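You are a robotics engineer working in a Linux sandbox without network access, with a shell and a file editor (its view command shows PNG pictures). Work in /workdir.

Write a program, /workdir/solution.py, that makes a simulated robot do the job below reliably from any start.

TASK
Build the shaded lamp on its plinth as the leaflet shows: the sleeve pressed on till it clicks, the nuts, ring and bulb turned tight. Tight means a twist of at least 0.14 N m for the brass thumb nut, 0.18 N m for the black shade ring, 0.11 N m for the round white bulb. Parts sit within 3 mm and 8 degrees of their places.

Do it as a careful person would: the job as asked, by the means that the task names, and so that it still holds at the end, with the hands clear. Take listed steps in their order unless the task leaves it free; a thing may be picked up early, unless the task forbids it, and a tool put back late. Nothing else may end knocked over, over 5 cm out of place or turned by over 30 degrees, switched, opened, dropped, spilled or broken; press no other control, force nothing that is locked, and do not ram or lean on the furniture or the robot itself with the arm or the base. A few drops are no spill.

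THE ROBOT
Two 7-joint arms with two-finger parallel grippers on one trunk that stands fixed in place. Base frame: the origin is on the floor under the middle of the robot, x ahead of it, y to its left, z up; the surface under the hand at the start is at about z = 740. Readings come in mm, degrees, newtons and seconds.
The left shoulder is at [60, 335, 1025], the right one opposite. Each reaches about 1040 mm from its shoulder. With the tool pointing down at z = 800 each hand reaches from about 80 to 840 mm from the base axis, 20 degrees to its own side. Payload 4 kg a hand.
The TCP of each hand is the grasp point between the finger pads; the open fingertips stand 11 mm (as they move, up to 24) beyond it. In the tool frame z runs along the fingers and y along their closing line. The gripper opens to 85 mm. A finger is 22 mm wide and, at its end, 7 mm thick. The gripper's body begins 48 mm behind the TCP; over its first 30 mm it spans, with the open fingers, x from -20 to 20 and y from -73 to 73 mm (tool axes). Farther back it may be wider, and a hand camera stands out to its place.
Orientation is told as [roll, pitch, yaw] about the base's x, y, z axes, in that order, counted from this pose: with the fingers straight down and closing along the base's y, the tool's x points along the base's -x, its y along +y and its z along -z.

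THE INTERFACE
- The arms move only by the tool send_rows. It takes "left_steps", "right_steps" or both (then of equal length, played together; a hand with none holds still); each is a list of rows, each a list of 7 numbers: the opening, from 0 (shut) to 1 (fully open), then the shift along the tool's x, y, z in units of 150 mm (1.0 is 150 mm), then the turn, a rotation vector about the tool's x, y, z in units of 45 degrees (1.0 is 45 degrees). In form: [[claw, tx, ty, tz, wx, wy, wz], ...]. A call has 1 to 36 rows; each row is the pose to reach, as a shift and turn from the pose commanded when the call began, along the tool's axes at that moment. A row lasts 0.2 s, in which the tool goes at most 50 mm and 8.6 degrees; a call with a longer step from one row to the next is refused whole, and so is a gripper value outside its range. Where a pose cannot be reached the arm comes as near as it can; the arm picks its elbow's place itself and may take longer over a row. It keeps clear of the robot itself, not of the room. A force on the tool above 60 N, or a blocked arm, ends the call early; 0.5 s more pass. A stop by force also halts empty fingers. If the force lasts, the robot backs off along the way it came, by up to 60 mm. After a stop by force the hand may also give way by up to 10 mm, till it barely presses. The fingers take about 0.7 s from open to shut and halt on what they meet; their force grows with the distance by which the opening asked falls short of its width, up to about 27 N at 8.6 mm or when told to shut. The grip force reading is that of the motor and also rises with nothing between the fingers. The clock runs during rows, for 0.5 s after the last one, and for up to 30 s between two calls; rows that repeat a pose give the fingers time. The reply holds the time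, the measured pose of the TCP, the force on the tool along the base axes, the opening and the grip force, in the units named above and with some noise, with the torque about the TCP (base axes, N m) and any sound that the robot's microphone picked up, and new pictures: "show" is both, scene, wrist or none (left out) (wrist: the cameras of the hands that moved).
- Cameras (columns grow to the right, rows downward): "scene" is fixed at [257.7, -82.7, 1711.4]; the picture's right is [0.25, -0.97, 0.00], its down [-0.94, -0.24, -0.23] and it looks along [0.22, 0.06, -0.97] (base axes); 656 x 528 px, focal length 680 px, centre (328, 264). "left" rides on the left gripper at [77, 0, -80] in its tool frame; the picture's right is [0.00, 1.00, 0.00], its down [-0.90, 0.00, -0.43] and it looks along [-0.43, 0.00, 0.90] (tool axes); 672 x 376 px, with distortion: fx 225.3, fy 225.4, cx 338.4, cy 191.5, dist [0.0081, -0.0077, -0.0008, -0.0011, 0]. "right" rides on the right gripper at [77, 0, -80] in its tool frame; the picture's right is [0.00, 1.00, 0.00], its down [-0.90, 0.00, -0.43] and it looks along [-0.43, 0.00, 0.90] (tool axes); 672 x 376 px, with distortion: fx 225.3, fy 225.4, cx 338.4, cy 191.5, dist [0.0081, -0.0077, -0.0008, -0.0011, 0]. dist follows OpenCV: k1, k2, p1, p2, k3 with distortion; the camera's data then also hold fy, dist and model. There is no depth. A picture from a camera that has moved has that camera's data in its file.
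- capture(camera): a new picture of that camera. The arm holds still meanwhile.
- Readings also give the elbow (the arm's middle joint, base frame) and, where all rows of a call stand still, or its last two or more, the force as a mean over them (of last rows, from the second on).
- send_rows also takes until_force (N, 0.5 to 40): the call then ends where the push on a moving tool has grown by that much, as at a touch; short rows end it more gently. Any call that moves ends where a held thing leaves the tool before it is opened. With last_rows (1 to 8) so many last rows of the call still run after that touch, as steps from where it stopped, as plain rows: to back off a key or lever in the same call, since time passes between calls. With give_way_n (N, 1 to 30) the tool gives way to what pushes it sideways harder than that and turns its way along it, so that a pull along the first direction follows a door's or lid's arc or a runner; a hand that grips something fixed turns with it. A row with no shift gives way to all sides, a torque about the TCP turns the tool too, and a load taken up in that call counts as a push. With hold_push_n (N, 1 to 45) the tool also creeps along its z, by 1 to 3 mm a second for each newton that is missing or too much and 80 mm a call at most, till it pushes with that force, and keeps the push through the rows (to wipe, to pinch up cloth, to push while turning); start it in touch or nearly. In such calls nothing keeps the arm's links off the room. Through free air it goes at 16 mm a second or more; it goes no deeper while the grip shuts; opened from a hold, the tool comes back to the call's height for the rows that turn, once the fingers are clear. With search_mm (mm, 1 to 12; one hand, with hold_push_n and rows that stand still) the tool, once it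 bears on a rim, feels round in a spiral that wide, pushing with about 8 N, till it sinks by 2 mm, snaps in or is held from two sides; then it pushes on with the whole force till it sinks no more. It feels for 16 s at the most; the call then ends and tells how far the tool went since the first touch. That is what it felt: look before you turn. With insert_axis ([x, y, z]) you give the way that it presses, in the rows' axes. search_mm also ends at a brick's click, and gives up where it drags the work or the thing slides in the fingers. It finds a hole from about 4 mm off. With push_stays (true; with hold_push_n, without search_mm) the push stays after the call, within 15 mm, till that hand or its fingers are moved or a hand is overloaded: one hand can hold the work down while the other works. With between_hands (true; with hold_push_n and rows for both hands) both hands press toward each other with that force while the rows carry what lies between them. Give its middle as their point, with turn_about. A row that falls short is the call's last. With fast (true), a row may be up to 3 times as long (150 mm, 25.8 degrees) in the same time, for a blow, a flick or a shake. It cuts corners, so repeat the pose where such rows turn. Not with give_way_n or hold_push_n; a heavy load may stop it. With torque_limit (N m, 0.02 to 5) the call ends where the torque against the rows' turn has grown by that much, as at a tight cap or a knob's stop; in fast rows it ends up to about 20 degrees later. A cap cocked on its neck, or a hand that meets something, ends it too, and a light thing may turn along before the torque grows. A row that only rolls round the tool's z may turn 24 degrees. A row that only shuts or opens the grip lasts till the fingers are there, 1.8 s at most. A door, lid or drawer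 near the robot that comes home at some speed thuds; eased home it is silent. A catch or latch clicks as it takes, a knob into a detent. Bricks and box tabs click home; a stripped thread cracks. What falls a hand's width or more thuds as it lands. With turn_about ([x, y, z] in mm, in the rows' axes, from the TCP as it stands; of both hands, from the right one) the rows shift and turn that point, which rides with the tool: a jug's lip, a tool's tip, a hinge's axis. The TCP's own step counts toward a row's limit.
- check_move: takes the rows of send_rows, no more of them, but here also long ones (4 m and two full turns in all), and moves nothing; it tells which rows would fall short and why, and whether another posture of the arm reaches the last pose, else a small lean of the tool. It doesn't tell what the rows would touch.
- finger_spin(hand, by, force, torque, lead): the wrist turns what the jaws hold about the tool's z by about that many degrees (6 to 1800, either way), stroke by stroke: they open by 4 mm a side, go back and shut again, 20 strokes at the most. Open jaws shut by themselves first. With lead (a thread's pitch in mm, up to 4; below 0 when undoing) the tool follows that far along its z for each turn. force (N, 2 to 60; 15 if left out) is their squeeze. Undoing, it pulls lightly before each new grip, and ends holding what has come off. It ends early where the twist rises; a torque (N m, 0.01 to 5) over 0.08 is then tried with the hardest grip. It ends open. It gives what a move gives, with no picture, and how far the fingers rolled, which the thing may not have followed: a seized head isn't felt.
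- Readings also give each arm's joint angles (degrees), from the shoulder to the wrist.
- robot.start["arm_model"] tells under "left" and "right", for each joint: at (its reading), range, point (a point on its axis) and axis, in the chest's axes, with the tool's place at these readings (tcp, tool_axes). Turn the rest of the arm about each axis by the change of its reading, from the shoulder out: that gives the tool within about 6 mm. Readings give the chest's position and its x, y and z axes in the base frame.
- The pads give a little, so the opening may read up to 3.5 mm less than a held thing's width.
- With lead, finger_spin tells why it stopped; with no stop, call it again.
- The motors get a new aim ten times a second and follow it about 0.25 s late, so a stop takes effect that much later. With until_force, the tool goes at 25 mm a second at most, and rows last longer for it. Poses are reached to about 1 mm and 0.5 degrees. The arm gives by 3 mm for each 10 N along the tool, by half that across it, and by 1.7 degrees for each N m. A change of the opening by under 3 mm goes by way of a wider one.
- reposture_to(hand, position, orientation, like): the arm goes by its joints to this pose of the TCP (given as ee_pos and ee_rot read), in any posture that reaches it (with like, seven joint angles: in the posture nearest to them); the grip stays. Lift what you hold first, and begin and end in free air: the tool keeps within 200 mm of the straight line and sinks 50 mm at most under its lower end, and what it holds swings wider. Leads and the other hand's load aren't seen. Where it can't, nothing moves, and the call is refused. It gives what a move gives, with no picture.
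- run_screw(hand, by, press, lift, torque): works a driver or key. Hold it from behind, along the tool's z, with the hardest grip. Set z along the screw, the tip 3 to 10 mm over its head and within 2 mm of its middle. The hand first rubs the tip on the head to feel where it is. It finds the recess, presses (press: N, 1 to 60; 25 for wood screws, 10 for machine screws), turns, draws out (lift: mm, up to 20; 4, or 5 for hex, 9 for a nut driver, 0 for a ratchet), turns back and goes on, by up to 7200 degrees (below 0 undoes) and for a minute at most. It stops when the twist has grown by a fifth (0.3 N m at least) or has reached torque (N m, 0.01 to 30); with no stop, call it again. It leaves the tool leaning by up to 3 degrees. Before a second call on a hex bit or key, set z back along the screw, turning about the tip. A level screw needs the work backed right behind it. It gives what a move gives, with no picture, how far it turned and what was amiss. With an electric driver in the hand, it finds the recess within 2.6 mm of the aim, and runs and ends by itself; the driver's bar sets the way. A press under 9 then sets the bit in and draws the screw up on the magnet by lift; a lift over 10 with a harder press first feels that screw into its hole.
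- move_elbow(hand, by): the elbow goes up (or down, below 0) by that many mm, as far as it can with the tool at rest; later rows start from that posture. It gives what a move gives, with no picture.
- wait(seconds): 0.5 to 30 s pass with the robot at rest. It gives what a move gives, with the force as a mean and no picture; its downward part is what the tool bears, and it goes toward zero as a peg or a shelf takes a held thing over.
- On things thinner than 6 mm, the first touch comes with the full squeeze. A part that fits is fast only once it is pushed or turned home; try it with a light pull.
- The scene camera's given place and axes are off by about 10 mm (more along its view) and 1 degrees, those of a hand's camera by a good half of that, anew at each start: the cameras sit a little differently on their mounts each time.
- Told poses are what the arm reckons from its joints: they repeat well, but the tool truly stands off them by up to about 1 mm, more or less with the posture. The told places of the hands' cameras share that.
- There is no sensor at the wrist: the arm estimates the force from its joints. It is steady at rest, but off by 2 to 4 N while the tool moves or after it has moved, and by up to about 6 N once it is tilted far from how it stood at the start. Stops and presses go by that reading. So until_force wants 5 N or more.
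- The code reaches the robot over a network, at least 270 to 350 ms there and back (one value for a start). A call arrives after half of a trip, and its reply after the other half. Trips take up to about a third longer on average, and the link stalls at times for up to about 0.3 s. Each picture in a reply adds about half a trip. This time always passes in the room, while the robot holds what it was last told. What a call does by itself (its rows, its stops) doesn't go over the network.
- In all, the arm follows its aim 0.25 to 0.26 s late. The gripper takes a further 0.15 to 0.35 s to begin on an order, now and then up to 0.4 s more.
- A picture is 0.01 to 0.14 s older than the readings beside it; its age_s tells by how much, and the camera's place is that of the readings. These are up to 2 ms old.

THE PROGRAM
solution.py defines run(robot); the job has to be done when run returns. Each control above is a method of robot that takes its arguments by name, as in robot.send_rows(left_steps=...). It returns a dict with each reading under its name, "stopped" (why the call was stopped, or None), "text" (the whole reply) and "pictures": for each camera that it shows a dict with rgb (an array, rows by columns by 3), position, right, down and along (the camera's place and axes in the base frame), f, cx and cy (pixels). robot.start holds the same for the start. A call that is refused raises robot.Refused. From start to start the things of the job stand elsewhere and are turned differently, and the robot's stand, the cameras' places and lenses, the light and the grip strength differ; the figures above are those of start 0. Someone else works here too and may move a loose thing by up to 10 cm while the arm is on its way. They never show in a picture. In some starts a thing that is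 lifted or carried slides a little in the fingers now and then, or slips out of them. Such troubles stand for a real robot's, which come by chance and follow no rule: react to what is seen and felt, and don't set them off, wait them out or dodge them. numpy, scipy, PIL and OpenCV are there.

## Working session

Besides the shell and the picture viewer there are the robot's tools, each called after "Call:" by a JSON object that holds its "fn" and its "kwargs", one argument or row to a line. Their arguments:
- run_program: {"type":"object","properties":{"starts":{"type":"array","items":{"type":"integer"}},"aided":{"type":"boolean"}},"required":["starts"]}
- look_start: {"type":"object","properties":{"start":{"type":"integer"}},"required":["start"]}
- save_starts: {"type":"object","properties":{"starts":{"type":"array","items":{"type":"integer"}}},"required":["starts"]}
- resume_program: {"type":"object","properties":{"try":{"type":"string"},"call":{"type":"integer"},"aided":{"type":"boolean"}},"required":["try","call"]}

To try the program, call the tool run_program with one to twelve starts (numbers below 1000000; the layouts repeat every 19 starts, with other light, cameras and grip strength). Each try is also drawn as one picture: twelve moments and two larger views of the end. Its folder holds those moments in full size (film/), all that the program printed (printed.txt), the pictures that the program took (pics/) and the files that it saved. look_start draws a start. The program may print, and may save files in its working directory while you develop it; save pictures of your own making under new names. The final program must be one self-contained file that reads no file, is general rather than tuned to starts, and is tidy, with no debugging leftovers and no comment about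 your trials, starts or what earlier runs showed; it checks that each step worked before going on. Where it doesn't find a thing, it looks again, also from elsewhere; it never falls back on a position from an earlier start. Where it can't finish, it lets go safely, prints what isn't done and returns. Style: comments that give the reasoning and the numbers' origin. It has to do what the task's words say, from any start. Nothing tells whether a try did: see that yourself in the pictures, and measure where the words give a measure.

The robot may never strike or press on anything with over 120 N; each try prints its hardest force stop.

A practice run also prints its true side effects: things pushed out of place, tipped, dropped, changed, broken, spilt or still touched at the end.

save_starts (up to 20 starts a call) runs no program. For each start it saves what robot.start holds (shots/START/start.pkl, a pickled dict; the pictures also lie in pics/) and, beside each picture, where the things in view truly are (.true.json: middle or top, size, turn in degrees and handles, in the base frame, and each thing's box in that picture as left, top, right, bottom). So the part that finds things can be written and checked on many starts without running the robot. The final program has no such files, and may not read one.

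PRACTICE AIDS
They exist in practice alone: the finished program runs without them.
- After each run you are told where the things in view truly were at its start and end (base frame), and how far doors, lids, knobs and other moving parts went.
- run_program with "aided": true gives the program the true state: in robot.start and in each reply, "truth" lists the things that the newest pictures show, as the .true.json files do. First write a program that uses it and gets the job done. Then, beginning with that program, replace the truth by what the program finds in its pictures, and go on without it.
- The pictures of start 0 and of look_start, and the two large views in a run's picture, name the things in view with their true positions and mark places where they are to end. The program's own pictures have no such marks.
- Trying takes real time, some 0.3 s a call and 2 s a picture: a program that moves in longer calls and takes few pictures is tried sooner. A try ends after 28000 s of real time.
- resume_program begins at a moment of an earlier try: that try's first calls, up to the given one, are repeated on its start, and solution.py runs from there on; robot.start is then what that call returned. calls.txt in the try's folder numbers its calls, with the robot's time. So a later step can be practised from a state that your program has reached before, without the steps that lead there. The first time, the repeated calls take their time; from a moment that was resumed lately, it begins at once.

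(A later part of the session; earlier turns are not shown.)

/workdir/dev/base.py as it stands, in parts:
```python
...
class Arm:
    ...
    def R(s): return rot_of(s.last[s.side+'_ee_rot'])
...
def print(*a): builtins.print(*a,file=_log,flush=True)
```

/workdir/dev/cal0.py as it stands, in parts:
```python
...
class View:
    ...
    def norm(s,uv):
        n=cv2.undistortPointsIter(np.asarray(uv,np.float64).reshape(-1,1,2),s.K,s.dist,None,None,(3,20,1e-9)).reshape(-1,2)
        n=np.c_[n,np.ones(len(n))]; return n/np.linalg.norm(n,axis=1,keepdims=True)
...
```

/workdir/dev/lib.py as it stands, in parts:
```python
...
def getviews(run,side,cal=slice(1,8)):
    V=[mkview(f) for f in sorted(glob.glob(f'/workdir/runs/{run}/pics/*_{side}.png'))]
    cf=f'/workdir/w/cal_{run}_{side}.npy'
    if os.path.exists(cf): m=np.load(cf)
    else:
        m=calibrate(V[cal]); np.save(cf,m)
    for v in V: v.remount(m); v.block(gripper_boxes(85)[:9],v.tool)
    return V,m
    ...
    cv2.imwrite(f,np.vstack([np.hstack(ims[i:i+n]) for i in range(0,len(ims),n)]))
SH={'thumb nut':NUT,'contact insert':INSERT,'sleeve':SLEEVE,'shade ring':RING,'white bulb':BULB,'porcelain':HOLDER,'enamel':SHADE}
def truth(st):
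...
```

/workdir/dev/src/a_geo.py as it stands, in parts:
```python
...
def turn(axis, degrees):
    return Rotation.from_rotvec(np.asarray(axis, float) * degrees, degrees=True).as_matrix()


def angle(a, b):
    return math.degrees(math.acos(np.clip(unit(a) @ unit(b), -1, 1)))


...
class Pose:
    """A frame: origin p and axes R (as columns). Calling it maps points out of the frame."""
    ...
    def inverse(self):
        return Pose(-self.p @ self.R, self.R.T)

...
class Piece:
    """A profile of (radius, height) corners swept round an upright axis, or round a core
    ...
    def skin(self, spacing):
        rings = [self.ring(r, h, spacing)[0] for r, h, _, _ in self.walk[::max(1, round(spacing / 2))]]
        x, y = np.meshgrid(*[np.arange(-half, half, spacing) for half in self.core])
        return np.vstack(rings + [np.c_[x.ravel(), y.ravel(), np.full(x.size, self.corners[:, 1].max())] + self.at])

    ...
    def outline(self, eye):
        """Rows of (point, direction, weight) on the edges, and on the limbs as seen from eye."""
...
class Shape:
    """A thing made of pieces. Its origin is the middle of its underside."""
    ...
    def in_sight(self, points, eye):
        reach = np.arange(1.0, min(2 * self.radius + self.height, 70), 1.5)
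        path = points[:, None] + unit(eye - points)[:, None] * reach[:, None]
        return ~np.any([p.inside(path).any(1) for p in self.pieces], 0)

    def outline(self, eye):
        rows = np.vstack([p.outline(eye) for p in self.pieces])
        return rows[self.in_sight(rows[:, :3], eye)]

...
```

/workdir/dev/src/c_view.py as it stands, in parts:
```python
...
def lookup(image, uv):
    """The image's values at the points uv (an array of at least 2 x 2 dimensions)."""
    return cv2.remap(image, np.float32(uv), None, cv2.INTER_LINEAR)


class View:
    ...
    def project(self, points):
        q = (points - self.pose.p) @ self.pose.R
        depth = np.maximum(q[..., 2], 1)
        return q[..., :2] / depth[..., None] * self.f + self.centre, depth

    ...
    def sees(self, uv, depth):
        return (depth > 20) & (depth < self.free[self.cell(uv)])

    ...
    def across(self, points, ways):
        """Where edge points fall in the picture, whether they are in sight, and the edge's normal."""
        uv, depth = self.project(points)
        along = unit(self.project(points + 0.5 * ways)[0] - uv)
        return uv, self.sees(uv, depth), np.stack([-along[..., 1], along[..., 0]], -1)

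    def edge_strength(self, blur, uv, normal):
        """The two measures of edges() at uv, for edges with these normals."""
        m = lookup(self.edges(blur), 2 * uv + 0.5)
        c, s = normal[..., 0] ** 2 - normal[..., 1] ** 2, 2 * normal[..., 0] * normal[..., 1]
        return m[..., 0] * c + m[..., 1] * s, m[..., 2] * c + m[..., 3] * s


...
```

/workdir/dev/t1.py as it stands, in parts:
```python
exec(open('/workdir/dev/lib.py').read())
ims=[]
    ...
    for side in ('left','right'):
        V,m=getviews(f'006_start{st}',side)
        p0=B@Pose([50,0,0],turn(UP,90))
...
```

View /workdir/w/a.png

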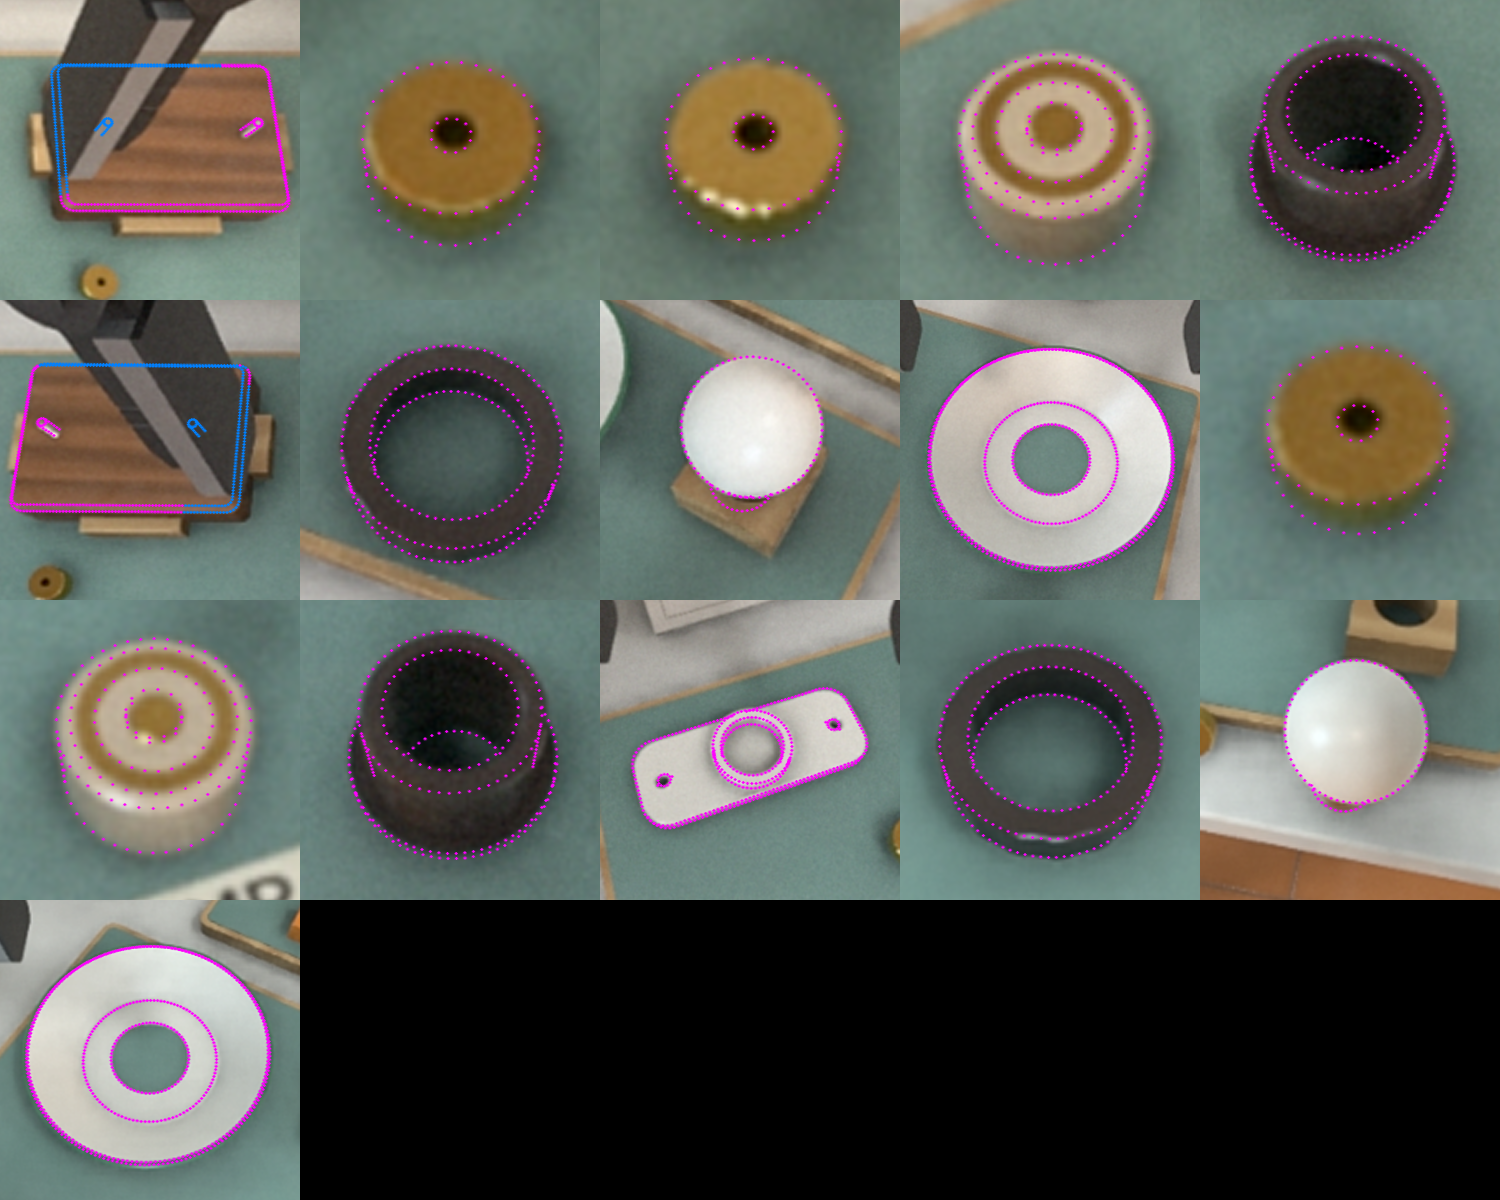

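```bash
cd /workdir; cat > dev/tune.py <<'E'
exec(open('/workdir/dev/lib.py').read())
import re
src=open('dev/src/b_shapes.py').read()
data=[]  # (name, pose, views)
names={'thumb nut':'NUT','contact insert':'INSERT','sleeve':'SLEEVE','shade ring':'RING','white bulb':'BULB','porcelain':'HOLDER','enamel':'SHADE'}
# shapes with ids in the weights
ids=[]
P0=Piece
def mk(profile,**kw):
    pr=[]
    for c in profile:
        if len(c)>2: ids.append(c); pr.append((c[0],c[1],c[2]+len(ids)*1e-4))
        else: pr.append(c)
    return P0(pr,**kw)
G=dict(globals()); G['Piece']=mk; exec(src,G)
acc={}
def measure(S,pose,views):
    out=[]
    for v in views:
        rows=S.outline(pose.inverse()(v.pose.p)); pts=pose(rows[:,:3]); ways=rows[:,3:6]@pose.R.T
        uv,seen,n=v.across(pts,ways)
        if seen.sum()<5: continue
        rows,pts,ways,uv,n=rows[seen],pts[seen],ways[seen],uv[seen],n[seen]
        steps=np.arange(-5,6)/2
        raw,cl=v.edge_strength(0.6,uv[:,None]+n[:,None]*steps[:,None],n[:,None]); raw=np.sqrt(np.maximum(raw,0))
        b,h,a=raw[:,:-2],raw[:,1:-1],raw[:,2:]
        ap=((h>=b)&(h>a))*h**.5*np.exp(-(steps[1:-1]/1.5)**2); pk=np.arange(len(uv)),ap.argmax(1)
        off=steps[1:-1][pk[1]]+np.clip(.25*(b[pk]-a[pk])/np.minimum(b[pk]-2*h[pk]+a[pk],-1e-6),-.25,.25)
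        tr=(ap[pk]>0)*np.maximum(cl[:,1:-1][pk],0)
        sl=np.stack([((v.project(pts+0.1*e)[0]-uv)*n).sum(1)*10 for e in np.eye(3)],1)
        outw=np.cross(ways,pose.axis); near=((v.pose.p-pts)*outw).sum(1)>0
        idn=np.round((rows[:,6]*10%1)*1e3).astype(int)%1000
        out.append(np.c_[idn,off,tr,(sl*outw).sum(1),sl@pose.axis,near,sl,np.cross(pts-pose(S.middle),sl)])
    return np.vstack(out)
for run in sys.argv[1:]:
    st=int(run.split('start')[1]); T,B=truth(st)
    for side in ('left','right'):
        V,m=getviews(run,side)
        items=[('PLINTH',B@Pose([50,0,0],turn(UP,90))),('BOARD',B@Pose([0,0,-12],turn(UP,90)))]
        for k,nm in names.items():
            for t in T:
                if k in t['name'] and t['tilt']<2: items.append((nm,Pose(np.array([*t['centre'][:2],t['foot_top_z'][0]]),turn(UP,t['yaw']))))
        for nm,p0 in items:
            S=G[nm]; c=p0(S.middle)
            vs=[v for v in V[1:] if np.linalg.norm(v.pose.p-c)<(400 if nm=='BOARD' else 300) and angle(v.pose.axis,c-v.pose.p)<45]
            if len(vs)<3: continue
            p,q,n=fit(S,p0,vs,shift=(2,2,2),twist=(.1,.1,2),reach=2.5)
            if q<0.3 or np.linalg.norm(p.p-p0.p)>4: continue
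            acc.setdefault(nm,[]).append((measure(S,p,vs),p.p-p0.p,side,st))
        for v in V: v.maps={}
for nm,L in acc.items():
    used=sorted(set(np.hstack([m[:,0] for m,*_ in L]).astype(int))-{0}); K=len(used)
    H=np.eye(2*K)*len(L)/1.5**2; g=np.zeros(2*K)
    for m,*_ in L:
        w=m[:,2]/(1+(m[:,1]/0.8)**2); A=np.zeros((len(m),2*K))
        for i,u in enumerate(used): s=m[:,0]==u; A[s,2*i]=m[s,3]; A[s,2*i+1]=m[s,4]
        w=w*(m[:,0]>0); J=m[:,6:9]; Hpp=(J.T*w)@J+1e-3*np.eye(3); Hap=(A.T*w)@J
        H+=(A.T*w)@A-Hap@np.linalg.solve(Hpp,Hap.T); g+=(A.T*w)@m[:,1]-Hap@np.linalg.solve(Hpp,(J.T*w)@m[:,1])
    x=np.linalg.solve(H,g); M=np.vstack([m for m,*_ in L])
    ref={(s,t):d for _,d,s,t in acc['SHADE']+acc['PLINTH']}
    print(nm,len(L),'dz vs plinth',np.round(np.mean([d[2]-ref[s,t][2] for _,d,s,t in L if (s,t) in ref]),2),'abs',np.mean([d for _,d,*_ in L],0).round(2))
    for i,u in enumerate(used):
        s=M[:,0]==u; f=lambda k:(M[k,2]*np.exp(-(M[k,1]/.9)**2)).mean() if k.sum() else 0
        print('   ',ids[u-1],'->',round(ids[u-1][0]+x[2*i],2),round(ids[u-1][1]+x[2*i+1],2),'n',s.sum(),'near %.2f far %.2f'%(f(s&(M[:,5]>0)),f(s&(M[:,5]==0))))
E
python3 dev/tune.py 006_start{21,23,27,29,31,36}
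```

```text
PLINTH 6 dz vs plinth 0.0 abs [0.36 0.11 0.41]
    (8, 19, 0.5) -> 8.11 19.05 n 3338 near 0.72 far 0.55
    (5, 22, 1) -> 5.05 22.1 n 3926 near 0.31 far 0.55
    (2.5, 35, 1) -> 2.41 34.87 n 258 near 0.07 far 0.26
    (2.5, 35, 1) -> 2.29 34.98 n 160 near 0.09 far 0.22
BOARD 12 dz vs plinth -0.37 abs [-0.39  0.01 -0.1 ]
    (8, 12, 1) -> 7.85 11.84 n 36986 near 0.45 far 0.35
    (3, 12, 1) -> 3.41 12.15 n 37912 near 0.55 far 0.35
NUT 7 dz vs plinth -0.24 abs [ 0.1   0.38 -0.12]
    (2.5, 0, 1) -> 2.74 -0.08 n 99 near 0.00 far 0.14
    (6, 0, 1) -> 6.19 -0.04 n 51 near 0.47 far 0.00
    (11, 3.5, 1) -> 10.8 3.67 n 1468 near 0.45 far 0.44
    (11, 12, 1) -> 10.87 11.67 n 2640 near 0.61 far 0.58
    (2.5, 12, 2) -> 2.46 12.28 n 882 near 0.71 far 0.74
INSERT 7 dz vs plinth -0.23 abs [0.28 0.14 0.04]
    (14, 0, 1) -> 13.91 0.12 n 1069 near 0.46 far 0.48
    (14, 16, 1) -> 14.0 15.78 n 1997 near 0.63 far 0.64
    (12, 16.5, 1) -> 11.73 16.61 n 1635 near 0.48 far 0.50
    (8.5, 16.5, 1) -> 8.43 16.69 n 1275 near 0.64 far 0.72
    (4, 16.5, 0.5) -> 3.93 16.68 n 437 near 0.57 far 0.63
    (4, 18, 0.5) -> 3.93 17.62 n 551 near 0.53 far 0.55
SLEEVE 5 dz vs plinth -0.45 abs [-0.06  0.24  0.19]
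    (14.5, 0, 0.5) -> 14.54 0.57 n 482 near 0.00 far 0.32
    (19.5, 0, 1) -> 19.52 -0.29 n 527 near 0.73 far 0.45
    (25, 13, 1) -> 24.91 13.54 n 1846 near 0.37 far 0.64
    (25, 17, 1) -> 25.01 16.81 n 2457 near 0.54 far 0.65
    (19.5, 40, 1) -> 19.55 39.62 n 2367 near 0.28 far 0.58
    (14.5, 40, 1) -> 14.61 39.75 n 1738 near 0.56 far 0.41
RING 6 dz vs plinth -0.14 abs [-0.03 -0.13  0.71]
    (20.5, 0, 1) -> 20.38 0.69 n 1344 near 0.48 far 0.46
    (27.5, 0, 1) -> 27.6 -0.08 n 1702 near 0.67 far 0.53
    (27.5, 13, 1) -> 27.57 12.57 n 3469 near 0.48 far 0.70
    (20.5, 13, 1) -> 20.44 12.83 n 2576 near 0.57 far 0.63
BULB 6 dz vs plinth 0.23 abs [0.06 0.3  0.79]
    (13, 6, 1) -> 12.91 5.41 n 593 near 0.32 far 0.40
    (13, 24, 1) -> 13.11 24.59 n 334 near 0.42 far 0.51
SHADE 6 dz vs plinth -0.18 abs [0.77 0.35 0.29]
    (60, 19.8, 0.5) -> 59.36 19.96 n 7100 near 0.17 far 0.57
    (59, 21, 1) -> 58.74 20.88 n 6939 near 0.82 far 0.84
    (36, 1.2, 0.5) -> 36.76 1.28 n 4445 near 0.08 far 0.07
    (21, 1.2, 2) -> 20.75 1.08 n 2596 near 0.83 far 0.80
HOLDER 5 dz vs plinth -0.34 abs [-0.05  0.43 -0.39]
    (12, 0, 1) -> 11.7 0.66 n 2567 near 0.33 far 0.54
    (12, 6, 1) -> 12.0 5.7 n 5156 near 0.64 far 0.69
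    (15, 6, 0.5) -> 14.98 5.95 n 914 near 0.65 far 0.42
    (19, 6, 0.5) -> 19.1 5.7 n 1182 near 0.38 far 0.36
    (19, 14, 1) -> 19.63 13.97 n 2127 near 0.36 far 0.38
    (15, 14, 1) -> 14.84 14.08 n 1706 near 0.76 far 0.62
    (3, 6, 3) -> 2.91 6.14 n 436 near 0.54 far 0.55
    (3, 6, 3) -> 2.94 5.81 n 464 near 0.49 far 0.44
```

```bash
cd /workdir; cat > dev/src/b_shapes.py <<'E'


# The kit, in mm, as measured in the hand cameras' pictures. A corner's third entry says how
# much its edge counts: faint and crowded edges less, small sharp holes more.
STUD = 45       # from the plinth's middle, along its length
PLINTH = Shape(Piece([(0, 0), (8, 0), (8, 19, 1), (5, 22, 0.5), (0, 22)], core=(62, 42)),
               *[Piece([(0, 22), (2.4, 22), (2.4, 35, 1), (0, 35)], at=(x, 0)) for x in (-STUD, STUD)])
BOARD = Shape(Piece([(0, 0), (8, 0), (8, 12, 1), (3.4, 12, 1), (0, 12)], core=(117, 260)))
HOLDER = Shape(Piece([(0, 0), (11.8, 0.5, 0.7), (12, 5.8, 1), (0, 6)], core=(46, 10)),
               Piece([(15, 6, 0.7), (19.1, 5.8, 0.5), (19.5, 14, 0.5), (14.9, 14, 1)]),
               *[Piece([(2.9, 0), (4, 0), (4, 6), (2.9, 6, 3)], at=(x, 0)) for x in (-STUD, STUD)])
NUT = Shape(Piece([(2.5, 0, 2), (6.1, 0, 1), (6.1, 3.6, 0.5), (10.8, 3.6, 1), (10.9, 11.7, 1), (2.5, 12, 2)]))
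INSERT = Shape(Piece([(0, 0), (13.9, 0, 1), (14, 15.8, 1), (11.7, 16.6, 0.7), (8.4, 16.6, 1), (3.9, 16.6),
                      (3.9, 17.4, 1), (0, 18)]))
SLEEVE = Shape(Piece([(14.5, 0.4, 0.5), (19.5, 0, 1), (19.5, 13.5), (24.9, 13.5, 1), (25, 16.8, 1), (19.5, 17),
                      (19.5, 39.7, 1), (14.6, 39.8, 1)]))
SHADE = Shape(Piece([(20.8, 0), (36.5, 0), (60, 19.8), (58.8, 20.9, 1), (36, 1.2), (20.8, 1.1, 2)]))
RING = Shape(Piece([(20.4, 0.5, 1), (27.6, 0.2, 1), (27.6, 12.7, 1), (20.4, 12.8, 1)]))
BULB = Shape(Piece([(0, 0), (5, 0), (12.9, 5.5, 1), (13.1, 24.5, 1), (14, 30), (17, 40), (20.4, 46.5), (22.5, 56),
                    (19.5, 67.2), (11.2, 75.5), (0, 78.5)], ball=(22.5, 56, 44)))
E
sed -i 's/B@Pose(\[0,0,-12\],turn(UP,90))/B@Pose([0,0,-12])/' dev/tune.py
cat > dev/t2.py <<'E'
exec(open('/workdir/dev/lib.py').read())
import matplotlib; matplotlib.use('Agg'); import matplotlib.pyplot as plt
D={}
def grid(u0,u1,v0,v1,z,s=6): 
    u,v=np.meshgrid(np.arange(u0,u1,s),np.arange(v0,v1,s)); return np.c_[u.ravel(),v.ravel(),np.full(u.size,z)]
for st in (21,23,27,29,31,36):
    T,B=truth(st)
    for side in ('left','right'):
        V,m=getviews(f'006_start{st}',side); mats=[]
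        for v in V[1:]:
            im=cv2.GaussianBlur(np.float32(v.rgb),None,0.8)
            def col(P):
                uv,d=v.project(P); ok=v.sees(uv,d)&(d<380); 
                return lookup(im,uv[ok][None])[0] if ok.sum()>3 else np.zeros((0,3))
            c=col(B(grid(-115,115,-255,255,0))); 
            if len(c)<200: continue
            mat=np.median(c,0); mats.append(mat)
            add=lambda k,c: D.setdefault(k,[]).append(np.log((c+6)/(mat+6)))
            add('mat',c[::10]); add('table',col(B(grid(-150,-135,-255,255,-12)))[::2]); add('plinth',col(B(grid(10,90,-35,35,22)))[::3]); add('rim',col(B(grid(-123,-122,-255,255,0))))
            add('floor',col(B(grid(-100,100,330,400,-12,15))))
            for k,S in SH.items():
                for t in T:
                    if k in t['name'] and t['tilt']<2 and not(st==27 and 'bulb' in k):
                        p=Pose([*t['centre'][:2],t['foot_top_z'][0]],turn(UP,t['yaw'])); sk=S.skin[::max(1,len(S.skin)//80)]
                        add(k,col(p(sk[S.in_sight(sk,p.inverse()(v.pose.p))])))
        print(st,side,np.median(mats,0).round(),np.std(np.log(mats),0).round(2))
fig,ax=plt.subplots(4,6,figsize=(16,10))
for i,(k,L) in enumerate(D.items()):
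    x=np.vstack(L); l=x.mean(1); a=x[:,0]-x[:,1]; b=x[:,1]-x[:,2]
    A=ax[i//6*2,i%6]; A.hist2d(a,b,60,[[-.3,1.3],[-.4,1.6]],cmap='gray_r',norm=matplotlib.colors.PowerNorm(.4)); A.set_title(k+' R-G vs G-B'); A.grid()
    A=ax[i//6*2+1,i%6]; A.hist2d(a,l,60,[[-.3,1.3],[-2.2,1.2]],cmap='gray_r',norm=matplotlib.colors.PowerNorm(.4)); A.set_title('R-G vs lum'); A.grid()
plt.tight_layout(); plt.savefig('w/a.png',dpi=90)
E
python3 dev/t2.py
```

```text
Traceback (most recent call last):
  File "/workdir/dev/t2.py", line 2, in <module>
    import matplotlib; matplotlib.use('Agg'); import matplotlib.pyplot as plt
    ^^^^^^^^^^^^^^^^^
ModuleNotFoundError: No module named 'matplotlib'
```

```bash
cd /workdir && ls && ls dev dev/src runs
```

```text
dev
pics
runs
shots
solution.py
start0
w
dev:
base.py
cal0.py
data0.py
lib.py
meas.py
mont.py
src
t1.py
t2.py
tune.py

dev/src:
a_geo.py
b_shapes.py
c_view.py

runs:
002_start14
003_start14
004_start14
005_start14
006_start21
006_start23
006_start27
006_start29
006_start31
006_start36
007_start14
008_start14
009_start14
009_start33
009_start52
009_start71
009_start90
010_start90
011_start33
012_start33
013_start33
```

```bash
cd /workdir && cat dev/src/a_geo.py dev/src/b_shapes.py
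```

```text
import math

import cv2
import numpy as np
from scipy.optimize import least_squares
from scipy.spatial.transform import Rotation

# ---------------------------------------------------------------- geometry

UP = np.array([0.0, 0.0, 1.0])
TOOL_DOWN = np.diag([-1.0, 1.0, -1.0])      # the tool's axes at roll = pitch = yaw = 0


def unit(v):
    return v / (np.linalg.norm(v, axis=-1, keepdims=True) + 1e-9)


def turn(axis, degrees):
    return Rotation.from_rotvec(np.asarray(axis, float) * degrees, degrees=True).as_matrix()


def angle(a, b):
    return math.degrees(math.acos(np.clip(unit(a) @ unit(b), -1, 1)))


def swing(a, b):
    """The shortest rotation that takes direction a to direction b."""
    axis = np.cross(a, b)
    if np.linalg.norm(axis) < 1e-6:
        axis = np.cross(a, [0.6, 0.8, 0.0])
    return turn(unit(axis), angle(a, b))


def wrap(degrees):
    return (degrees + 180) % 360 - 180


def tool_axes(roll=0.0, pitch=0.0, yaw=0.0):
    return Rotation.from_euler('xyz', [roll, pitch, yaw], degrees=True).as_matrix() @ TOOL_DOWN


class Pose:
    """A frame: origin p and axes R (as columns). Calling it maps points out of the frame."""

    def __init__(self, p=(0, 0, 0), R=np.eye(3)):
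        self.p, self.R = np.array(p, float), np.array(R, float)

    def __call__(self, points):
        return np.asarray(points, float) @ self.R.T + self.p

    def __matmul__(self, other):
        return Pose(self(other.p), self.R @ other.R)

    def inverse(self):
        return Pose(-self.p @ self.R, self.R.T)

    def shifted(self, by):
        return Pose(self.p + by, self.R)

    @property
    def axis(self):
        return self.R[:, 2]

    @property
    def tilt(self):
        return angle(self.axis, UP)


# ---------------------------------------------------------------- the gripper

def fingertip(width):
    """How far the tips stand beyond the TCP: 11 mm open, 24 mm shut, on a link 56.8 mm long."""
    return math.sqrt(56.8 ** 2 - (width / 2 - 5.46) ** 2) - 32.04


def gripper_boxes(width, shut_to=None):
    """The hand as boxes (low corner, high corner) in the tool frame, fingers first. With
    shut_to, the fingers' boxes hold all that they sweep while closing to that width."""
    inner = width if shut_to is None else shut_to
    tip, outer = fingertip(inner), width / 2
    boxes = []
    for half, y0, y1, z0, z1 in ((11, inner / 2, outer + 7.5, tip - 20, tip),
                                 (11, inner / 2, outer + 14, tip - 38, tip - 20),
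                                 (14, inner / 2, outer + 32, tip - 60, tip - 38),
                                 (20, 12, max(outer + 32, 65), -80, tip - 60)):
        boxes += [((-half, y0, z0), (half, y1, z1)), ((-half, -y1, z0), (half, -y0, z1))]
    boxes += [((-20, -40, -80), (20, 40, -48)),         # palm
              ((-45, -48, -300), (45, 48, -78)),        # motor and wrist
              ((45, -62, -125), (95, 62, -72))]         # camera
    return np.array(boxes, float)


# ---------------------------------------------------------------- shapes

class Piece:
    """A profile of (radius, height) corners swept round an upright axis, or round a core
    rectangle of the given half sizes. Corners marked with a third entry show as edges."""

    CELL = 0.25     # mm, the grid of the inside test

    def __init__(self, profile, core=(0, 0), at=(0, 0), ball=None):
        self.corners = np.array([c[:2] for c in profile], float)
        self.core, self.at, self.ball = np.array(core, float), np.array([*at, 0.0]), ball
        self.low = self.corners.min(0) - 1
        grid = np.zeros(((self.corners.max(0) + 2 - self.low) / self.CELL).astype(int)[::-1], np.uint8)
        polygon = self.corners.copy()
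        polygon[polygon[:, 0] == 0, 0] = -1     # reach over the axis, which the erosion must spare
        cv2.fillPoly(grid, [np.round((polygon - self.low) / self.CELL).astype(np.int32)], 1)
        self.grid = cv2.erode(grid, np.ones((5, 5), np.uint8))
        rings = [self.ring(*c[:2], 2.0) for c in profile if len(c) > 2]
        self.rim = np.vstack([p for p, _ in rings])
        self.rim_way = np.vstack([np.cross(UP, out) for _, out in rings])
        self.rim_weight = np.hstack([np.full(len(p), c[2]) for (p, _), c in
                                     zip(rings, [c for c in profile if len(c) > 2])])
        self.walk = []      # (radius, height, unit step along the profile), every 2 mm
        for a, b in zip(self.corners, np.roll(self.corners, -1, 0)):
            n = max(1, round(np.linalg.norm(b - a) / 2))
            self.walk += [(*(a + (b - a) * (k + 0.5) / n), *unit(b - a)) for k in range(n) if a[0] or b[0]]
        self.walk = np.array(self.walk)

    def ring(self, radius, height, spacing):
        """Points of one level line, with their outward directions."""
        n = max(3, round(radius * math.pi / 2 / spacing))
        points, outs = [], []
        for k in range(4):
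            a = (k + (np.arange(n) + 0.5) / n) * math.pi / 2
            out = np.c_[np.cos(a), np.sin(a)]
            corner = np.sign(out[0]) * self.core
            side = np.round([math.cos((k + 1) * math.pi / 2), math.sin((k + 1) * math.pi / 2)])
            way = np.array([-side[1], side[0]])
            run = np.arange(spacing / 2, 2 * abs(way @ self.core), spacing)[:, None]
            points += [corner + radius * out, corner + radius * side + run * way]
            outs += [out, np.tile(side, (len(run), 1))]
        points, outs = np.vstack(points), np.vstack(outs)
        return np.c_[points, np.full(len(points), height)] + self.at, np.c_[outs, np.zeros(len(outs))]

    def skin(self, spacing):
        rings = [self.ring(r, h, spacing)[0] for r, h, _, _ in self.walk[::max(1, round(spacing / 2))]]
        x, y = np.meshgrid(*[np.arange(-half, half, spacing) for half in self.core])
        return np.vstack(rings + [np.c_[x.ravel(), y.ravel(), np.full(x.size, self.corners[:, 1].max())] + self.at])

    def inside(self, points):
        q = points - self.at
        r = np.hypot(np.maximum(abs(q[..., 0]) - self.core[0], 0), np.maximum(abs(q[..., 1]) - self.core[1], 0))
        column = ((r - self.low[0]) / self.CELL + 0.5).astype(int).clip(0, self.grid.shape[1] - 1)
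        row = ((q[..., 2] - self.low[1]) / self.CELL + 0.5).astype(int).clip(0, self.grid.shape[0] - 1)
        return self.grid[row, column] > 0

    def outline(self, eye):
        """Rows of (point, direction, weight) on the edges, and on the limbs as seen from eye."""
        rows = [np.c_[self.rim, self.rim_way, self.rim_weight]]
        if not self.core.any():
            e = eye - self.at
            r, h, dr, dh = self.walk.T
            # Where the line of sight grazes a cone: its normal (dh, -dr) is square to that line.
            cos = (dh * r + dr * (e[2] - h)) / (dh * math.hypot(e[0], e[1]) + 1e-9)
            on = (abs(cos) < 0.95) & (dh > 0.3)
            if self.ball:
                on &= h < self.ball[2]
            for sign in (1, -1):
                a = math.atan2(e[1], e[0]) + sign * np.arccos(cos[on])
                out = np.c_[np.cos(a), np.sin(a), np.zeros(len(a))]
                rows.append(np.c_[out * r[on, None] + np.outer(h[on], UP) + self.at,
                                  out * dr[on, None] + np.outer(dh[on], UP), np.ones(len(a))])
        if self.ball:
            radius, height, neck = self.ball
            sight = eye - height * UP
            lift = radius / np.linalg.norm(sight)
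            a = np.linspace(0, 2 * math.pi, round(math.pi * radius), endpoint=False)
            out = np.c_[np.cos(a), np.sin(a), 0 * a] @ swing(UP, sight).T
            points = height * UP + radius * (lift * unit(sight) + math.sqrt(1 - lift ** 2) * out)
            rows.append(np.c_[points, np.cross(unit(sight), out), np.ones(len(a))][points[:, 2] > neck])
        return np.vstack(rows)


class Shape:
    """A thing made of pieces. Its origin is the middle of its underside."""

    def __init__(self, *pieces):
        self.pieces = pieces
        self.round = not any(p.core.any() for p in pieces)
        self.height = max(p.corners[:, 1].max() for p in pieces)
        self.middle = self.height / 2 * UP
        self.radius = max(p.corners[:, 0].max() + p.core.max() for p in pieces)
        self.skin = np.vstack([p.skin(2.5 if self.radius < 65 else 5) for p in pieces])
        self.sketches = None

    def in_sight(self, points, eye):
        reach = np.arange(1.0, min(2 * self.radius + self.height, 70), 1.5)
        path = points[:, None] + unit(eye - points)[:, None] * reach[:, None]
        return ~np.any([p.inside(path).any(1) for p in self.pieces], 0)

    def outline(self, eye):
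        rows = np.vstack([p.outline(eye) for p in self.pieces])
        return rows[self.in_sight(rows[:, :3], eye)]

    def sketch(self, degrees):
        """A few dozen outline rows and skin points as seen so many degrees off the axis, from +x.
        They are tabled, so that thousands of poses can be tried at once."""
        if self.sketches is None:
            lines, dots = [], []
            for a in np.radians(np.arange(0, 181, 4) if self.round else [0]):
                eye = self.middle + 200 * np.array([math.sin(a), 0, math.cos(a)])
                rows, skin = self.outline(eye), self.skin[self.in_sight(self.skin, eye)]
                share = np.cumsum(rows[:, 6])
                lines.append(rows[np.searchsorted(share, (np.arange(64) + 0.5) / 64 * share[-1])])
                dots.append(skin[np.linspace(0, len(skin) - 1, 32).astype(int)])
            self.sketches = np.float32(lines), np.float32(dots)
        row = np.minimum(np.round(degrees / 4).astype(int), len(self.sketches[0]) - 1)
        return self.sketches[0][row], self.sketches[1][row]


# The kit, in mm, as measured in the hand cameras' pictures. A corner's third entry says how
# much its edge counts: faint and crowded edges less, small sharp holes more.
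STUD = 45       # from the plinth's middle, along its length
PLINTH = Shape(Piece([(0, 0), (8, 0), (8, 19, 1), (5, 22, 0.5), (0, 22)], core=(62, 42)),
               *[Piece([(0, 22), (2.4, 22), (2.4, 35, 1), (0, 35)], at=(x, 0)) for x in (-STUD, STUD)])
BOARD = Shape(Piece([(0, 0), (8, 0), (8, 12, 1), (3.4, 12, 1), (0, 12)], core=(117, 260)))
HOLDER = Shape(Piece([(0, 0), (11.8, 0.5, 0.7), (12, 5.8, 1), (0, 6)], core=(46, 10)),
               Piece([(15, 6, 0.7), (19.1, 5.8, 0.5), (19.5, 14, 0.5), (14.9, 14, 1)]),
               *[Piece([(2.9, 0), (4, 0), (4, 6), (2.9, 6, 3)], at=(x, 0)) for x in (-STUD, STUD)])
NUT = Shape(Piece([(2.5, 0, 2), (6.1, 0, 1), (6.1, 3.6, 0.5), (10.8, 3.6, 1), (10.9, 11.7, 1), (2.5, 12, 2)]))
INSERT = Shape(Piece([(0, 0), (13.9, 0, 1), (14, 15.8, 1), (11.7, 16.6, 0.7), (8.4, 16.6, 1), (3.9, 16.6),
                      (3.9, 17.4, 1), (0, 18)]))
SLEEVE = Shape(Piece([(14.5, 0.4, 0.5), (19.5, 0, 1), (19.5, 13.5), (24.9, 13.5, 1), (25, 16.8, 1), (19.5, 17),
                      (19.5, 39.7, 1), (14.6, 39.8, 1)]))
SHADE = Shape(Piece([(20.8, 0), (36.5, 0), (60, 19.8), (58.8, 20.9, 1), (36, 1.2), (20.8, 1.1, 2)]))
RING = Shape(Piece([(20.4, 0.5, 1), (27.6, 0.2, 1), (27.6, 12.7, 1), (20.4, 12.8, 1)]))
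BULB = Shape(Piece([(0, 0), (5, 0), (12.9, 5.5, 1), (13.1, 24.5, 1), (14, 30), (17, 40), (20.4, 46.5), (22.5, 56),
                    (19.5, 67.2), (11.2, 75.5), (0, 78.5)], ball=(22.5, 56, 44)))
```

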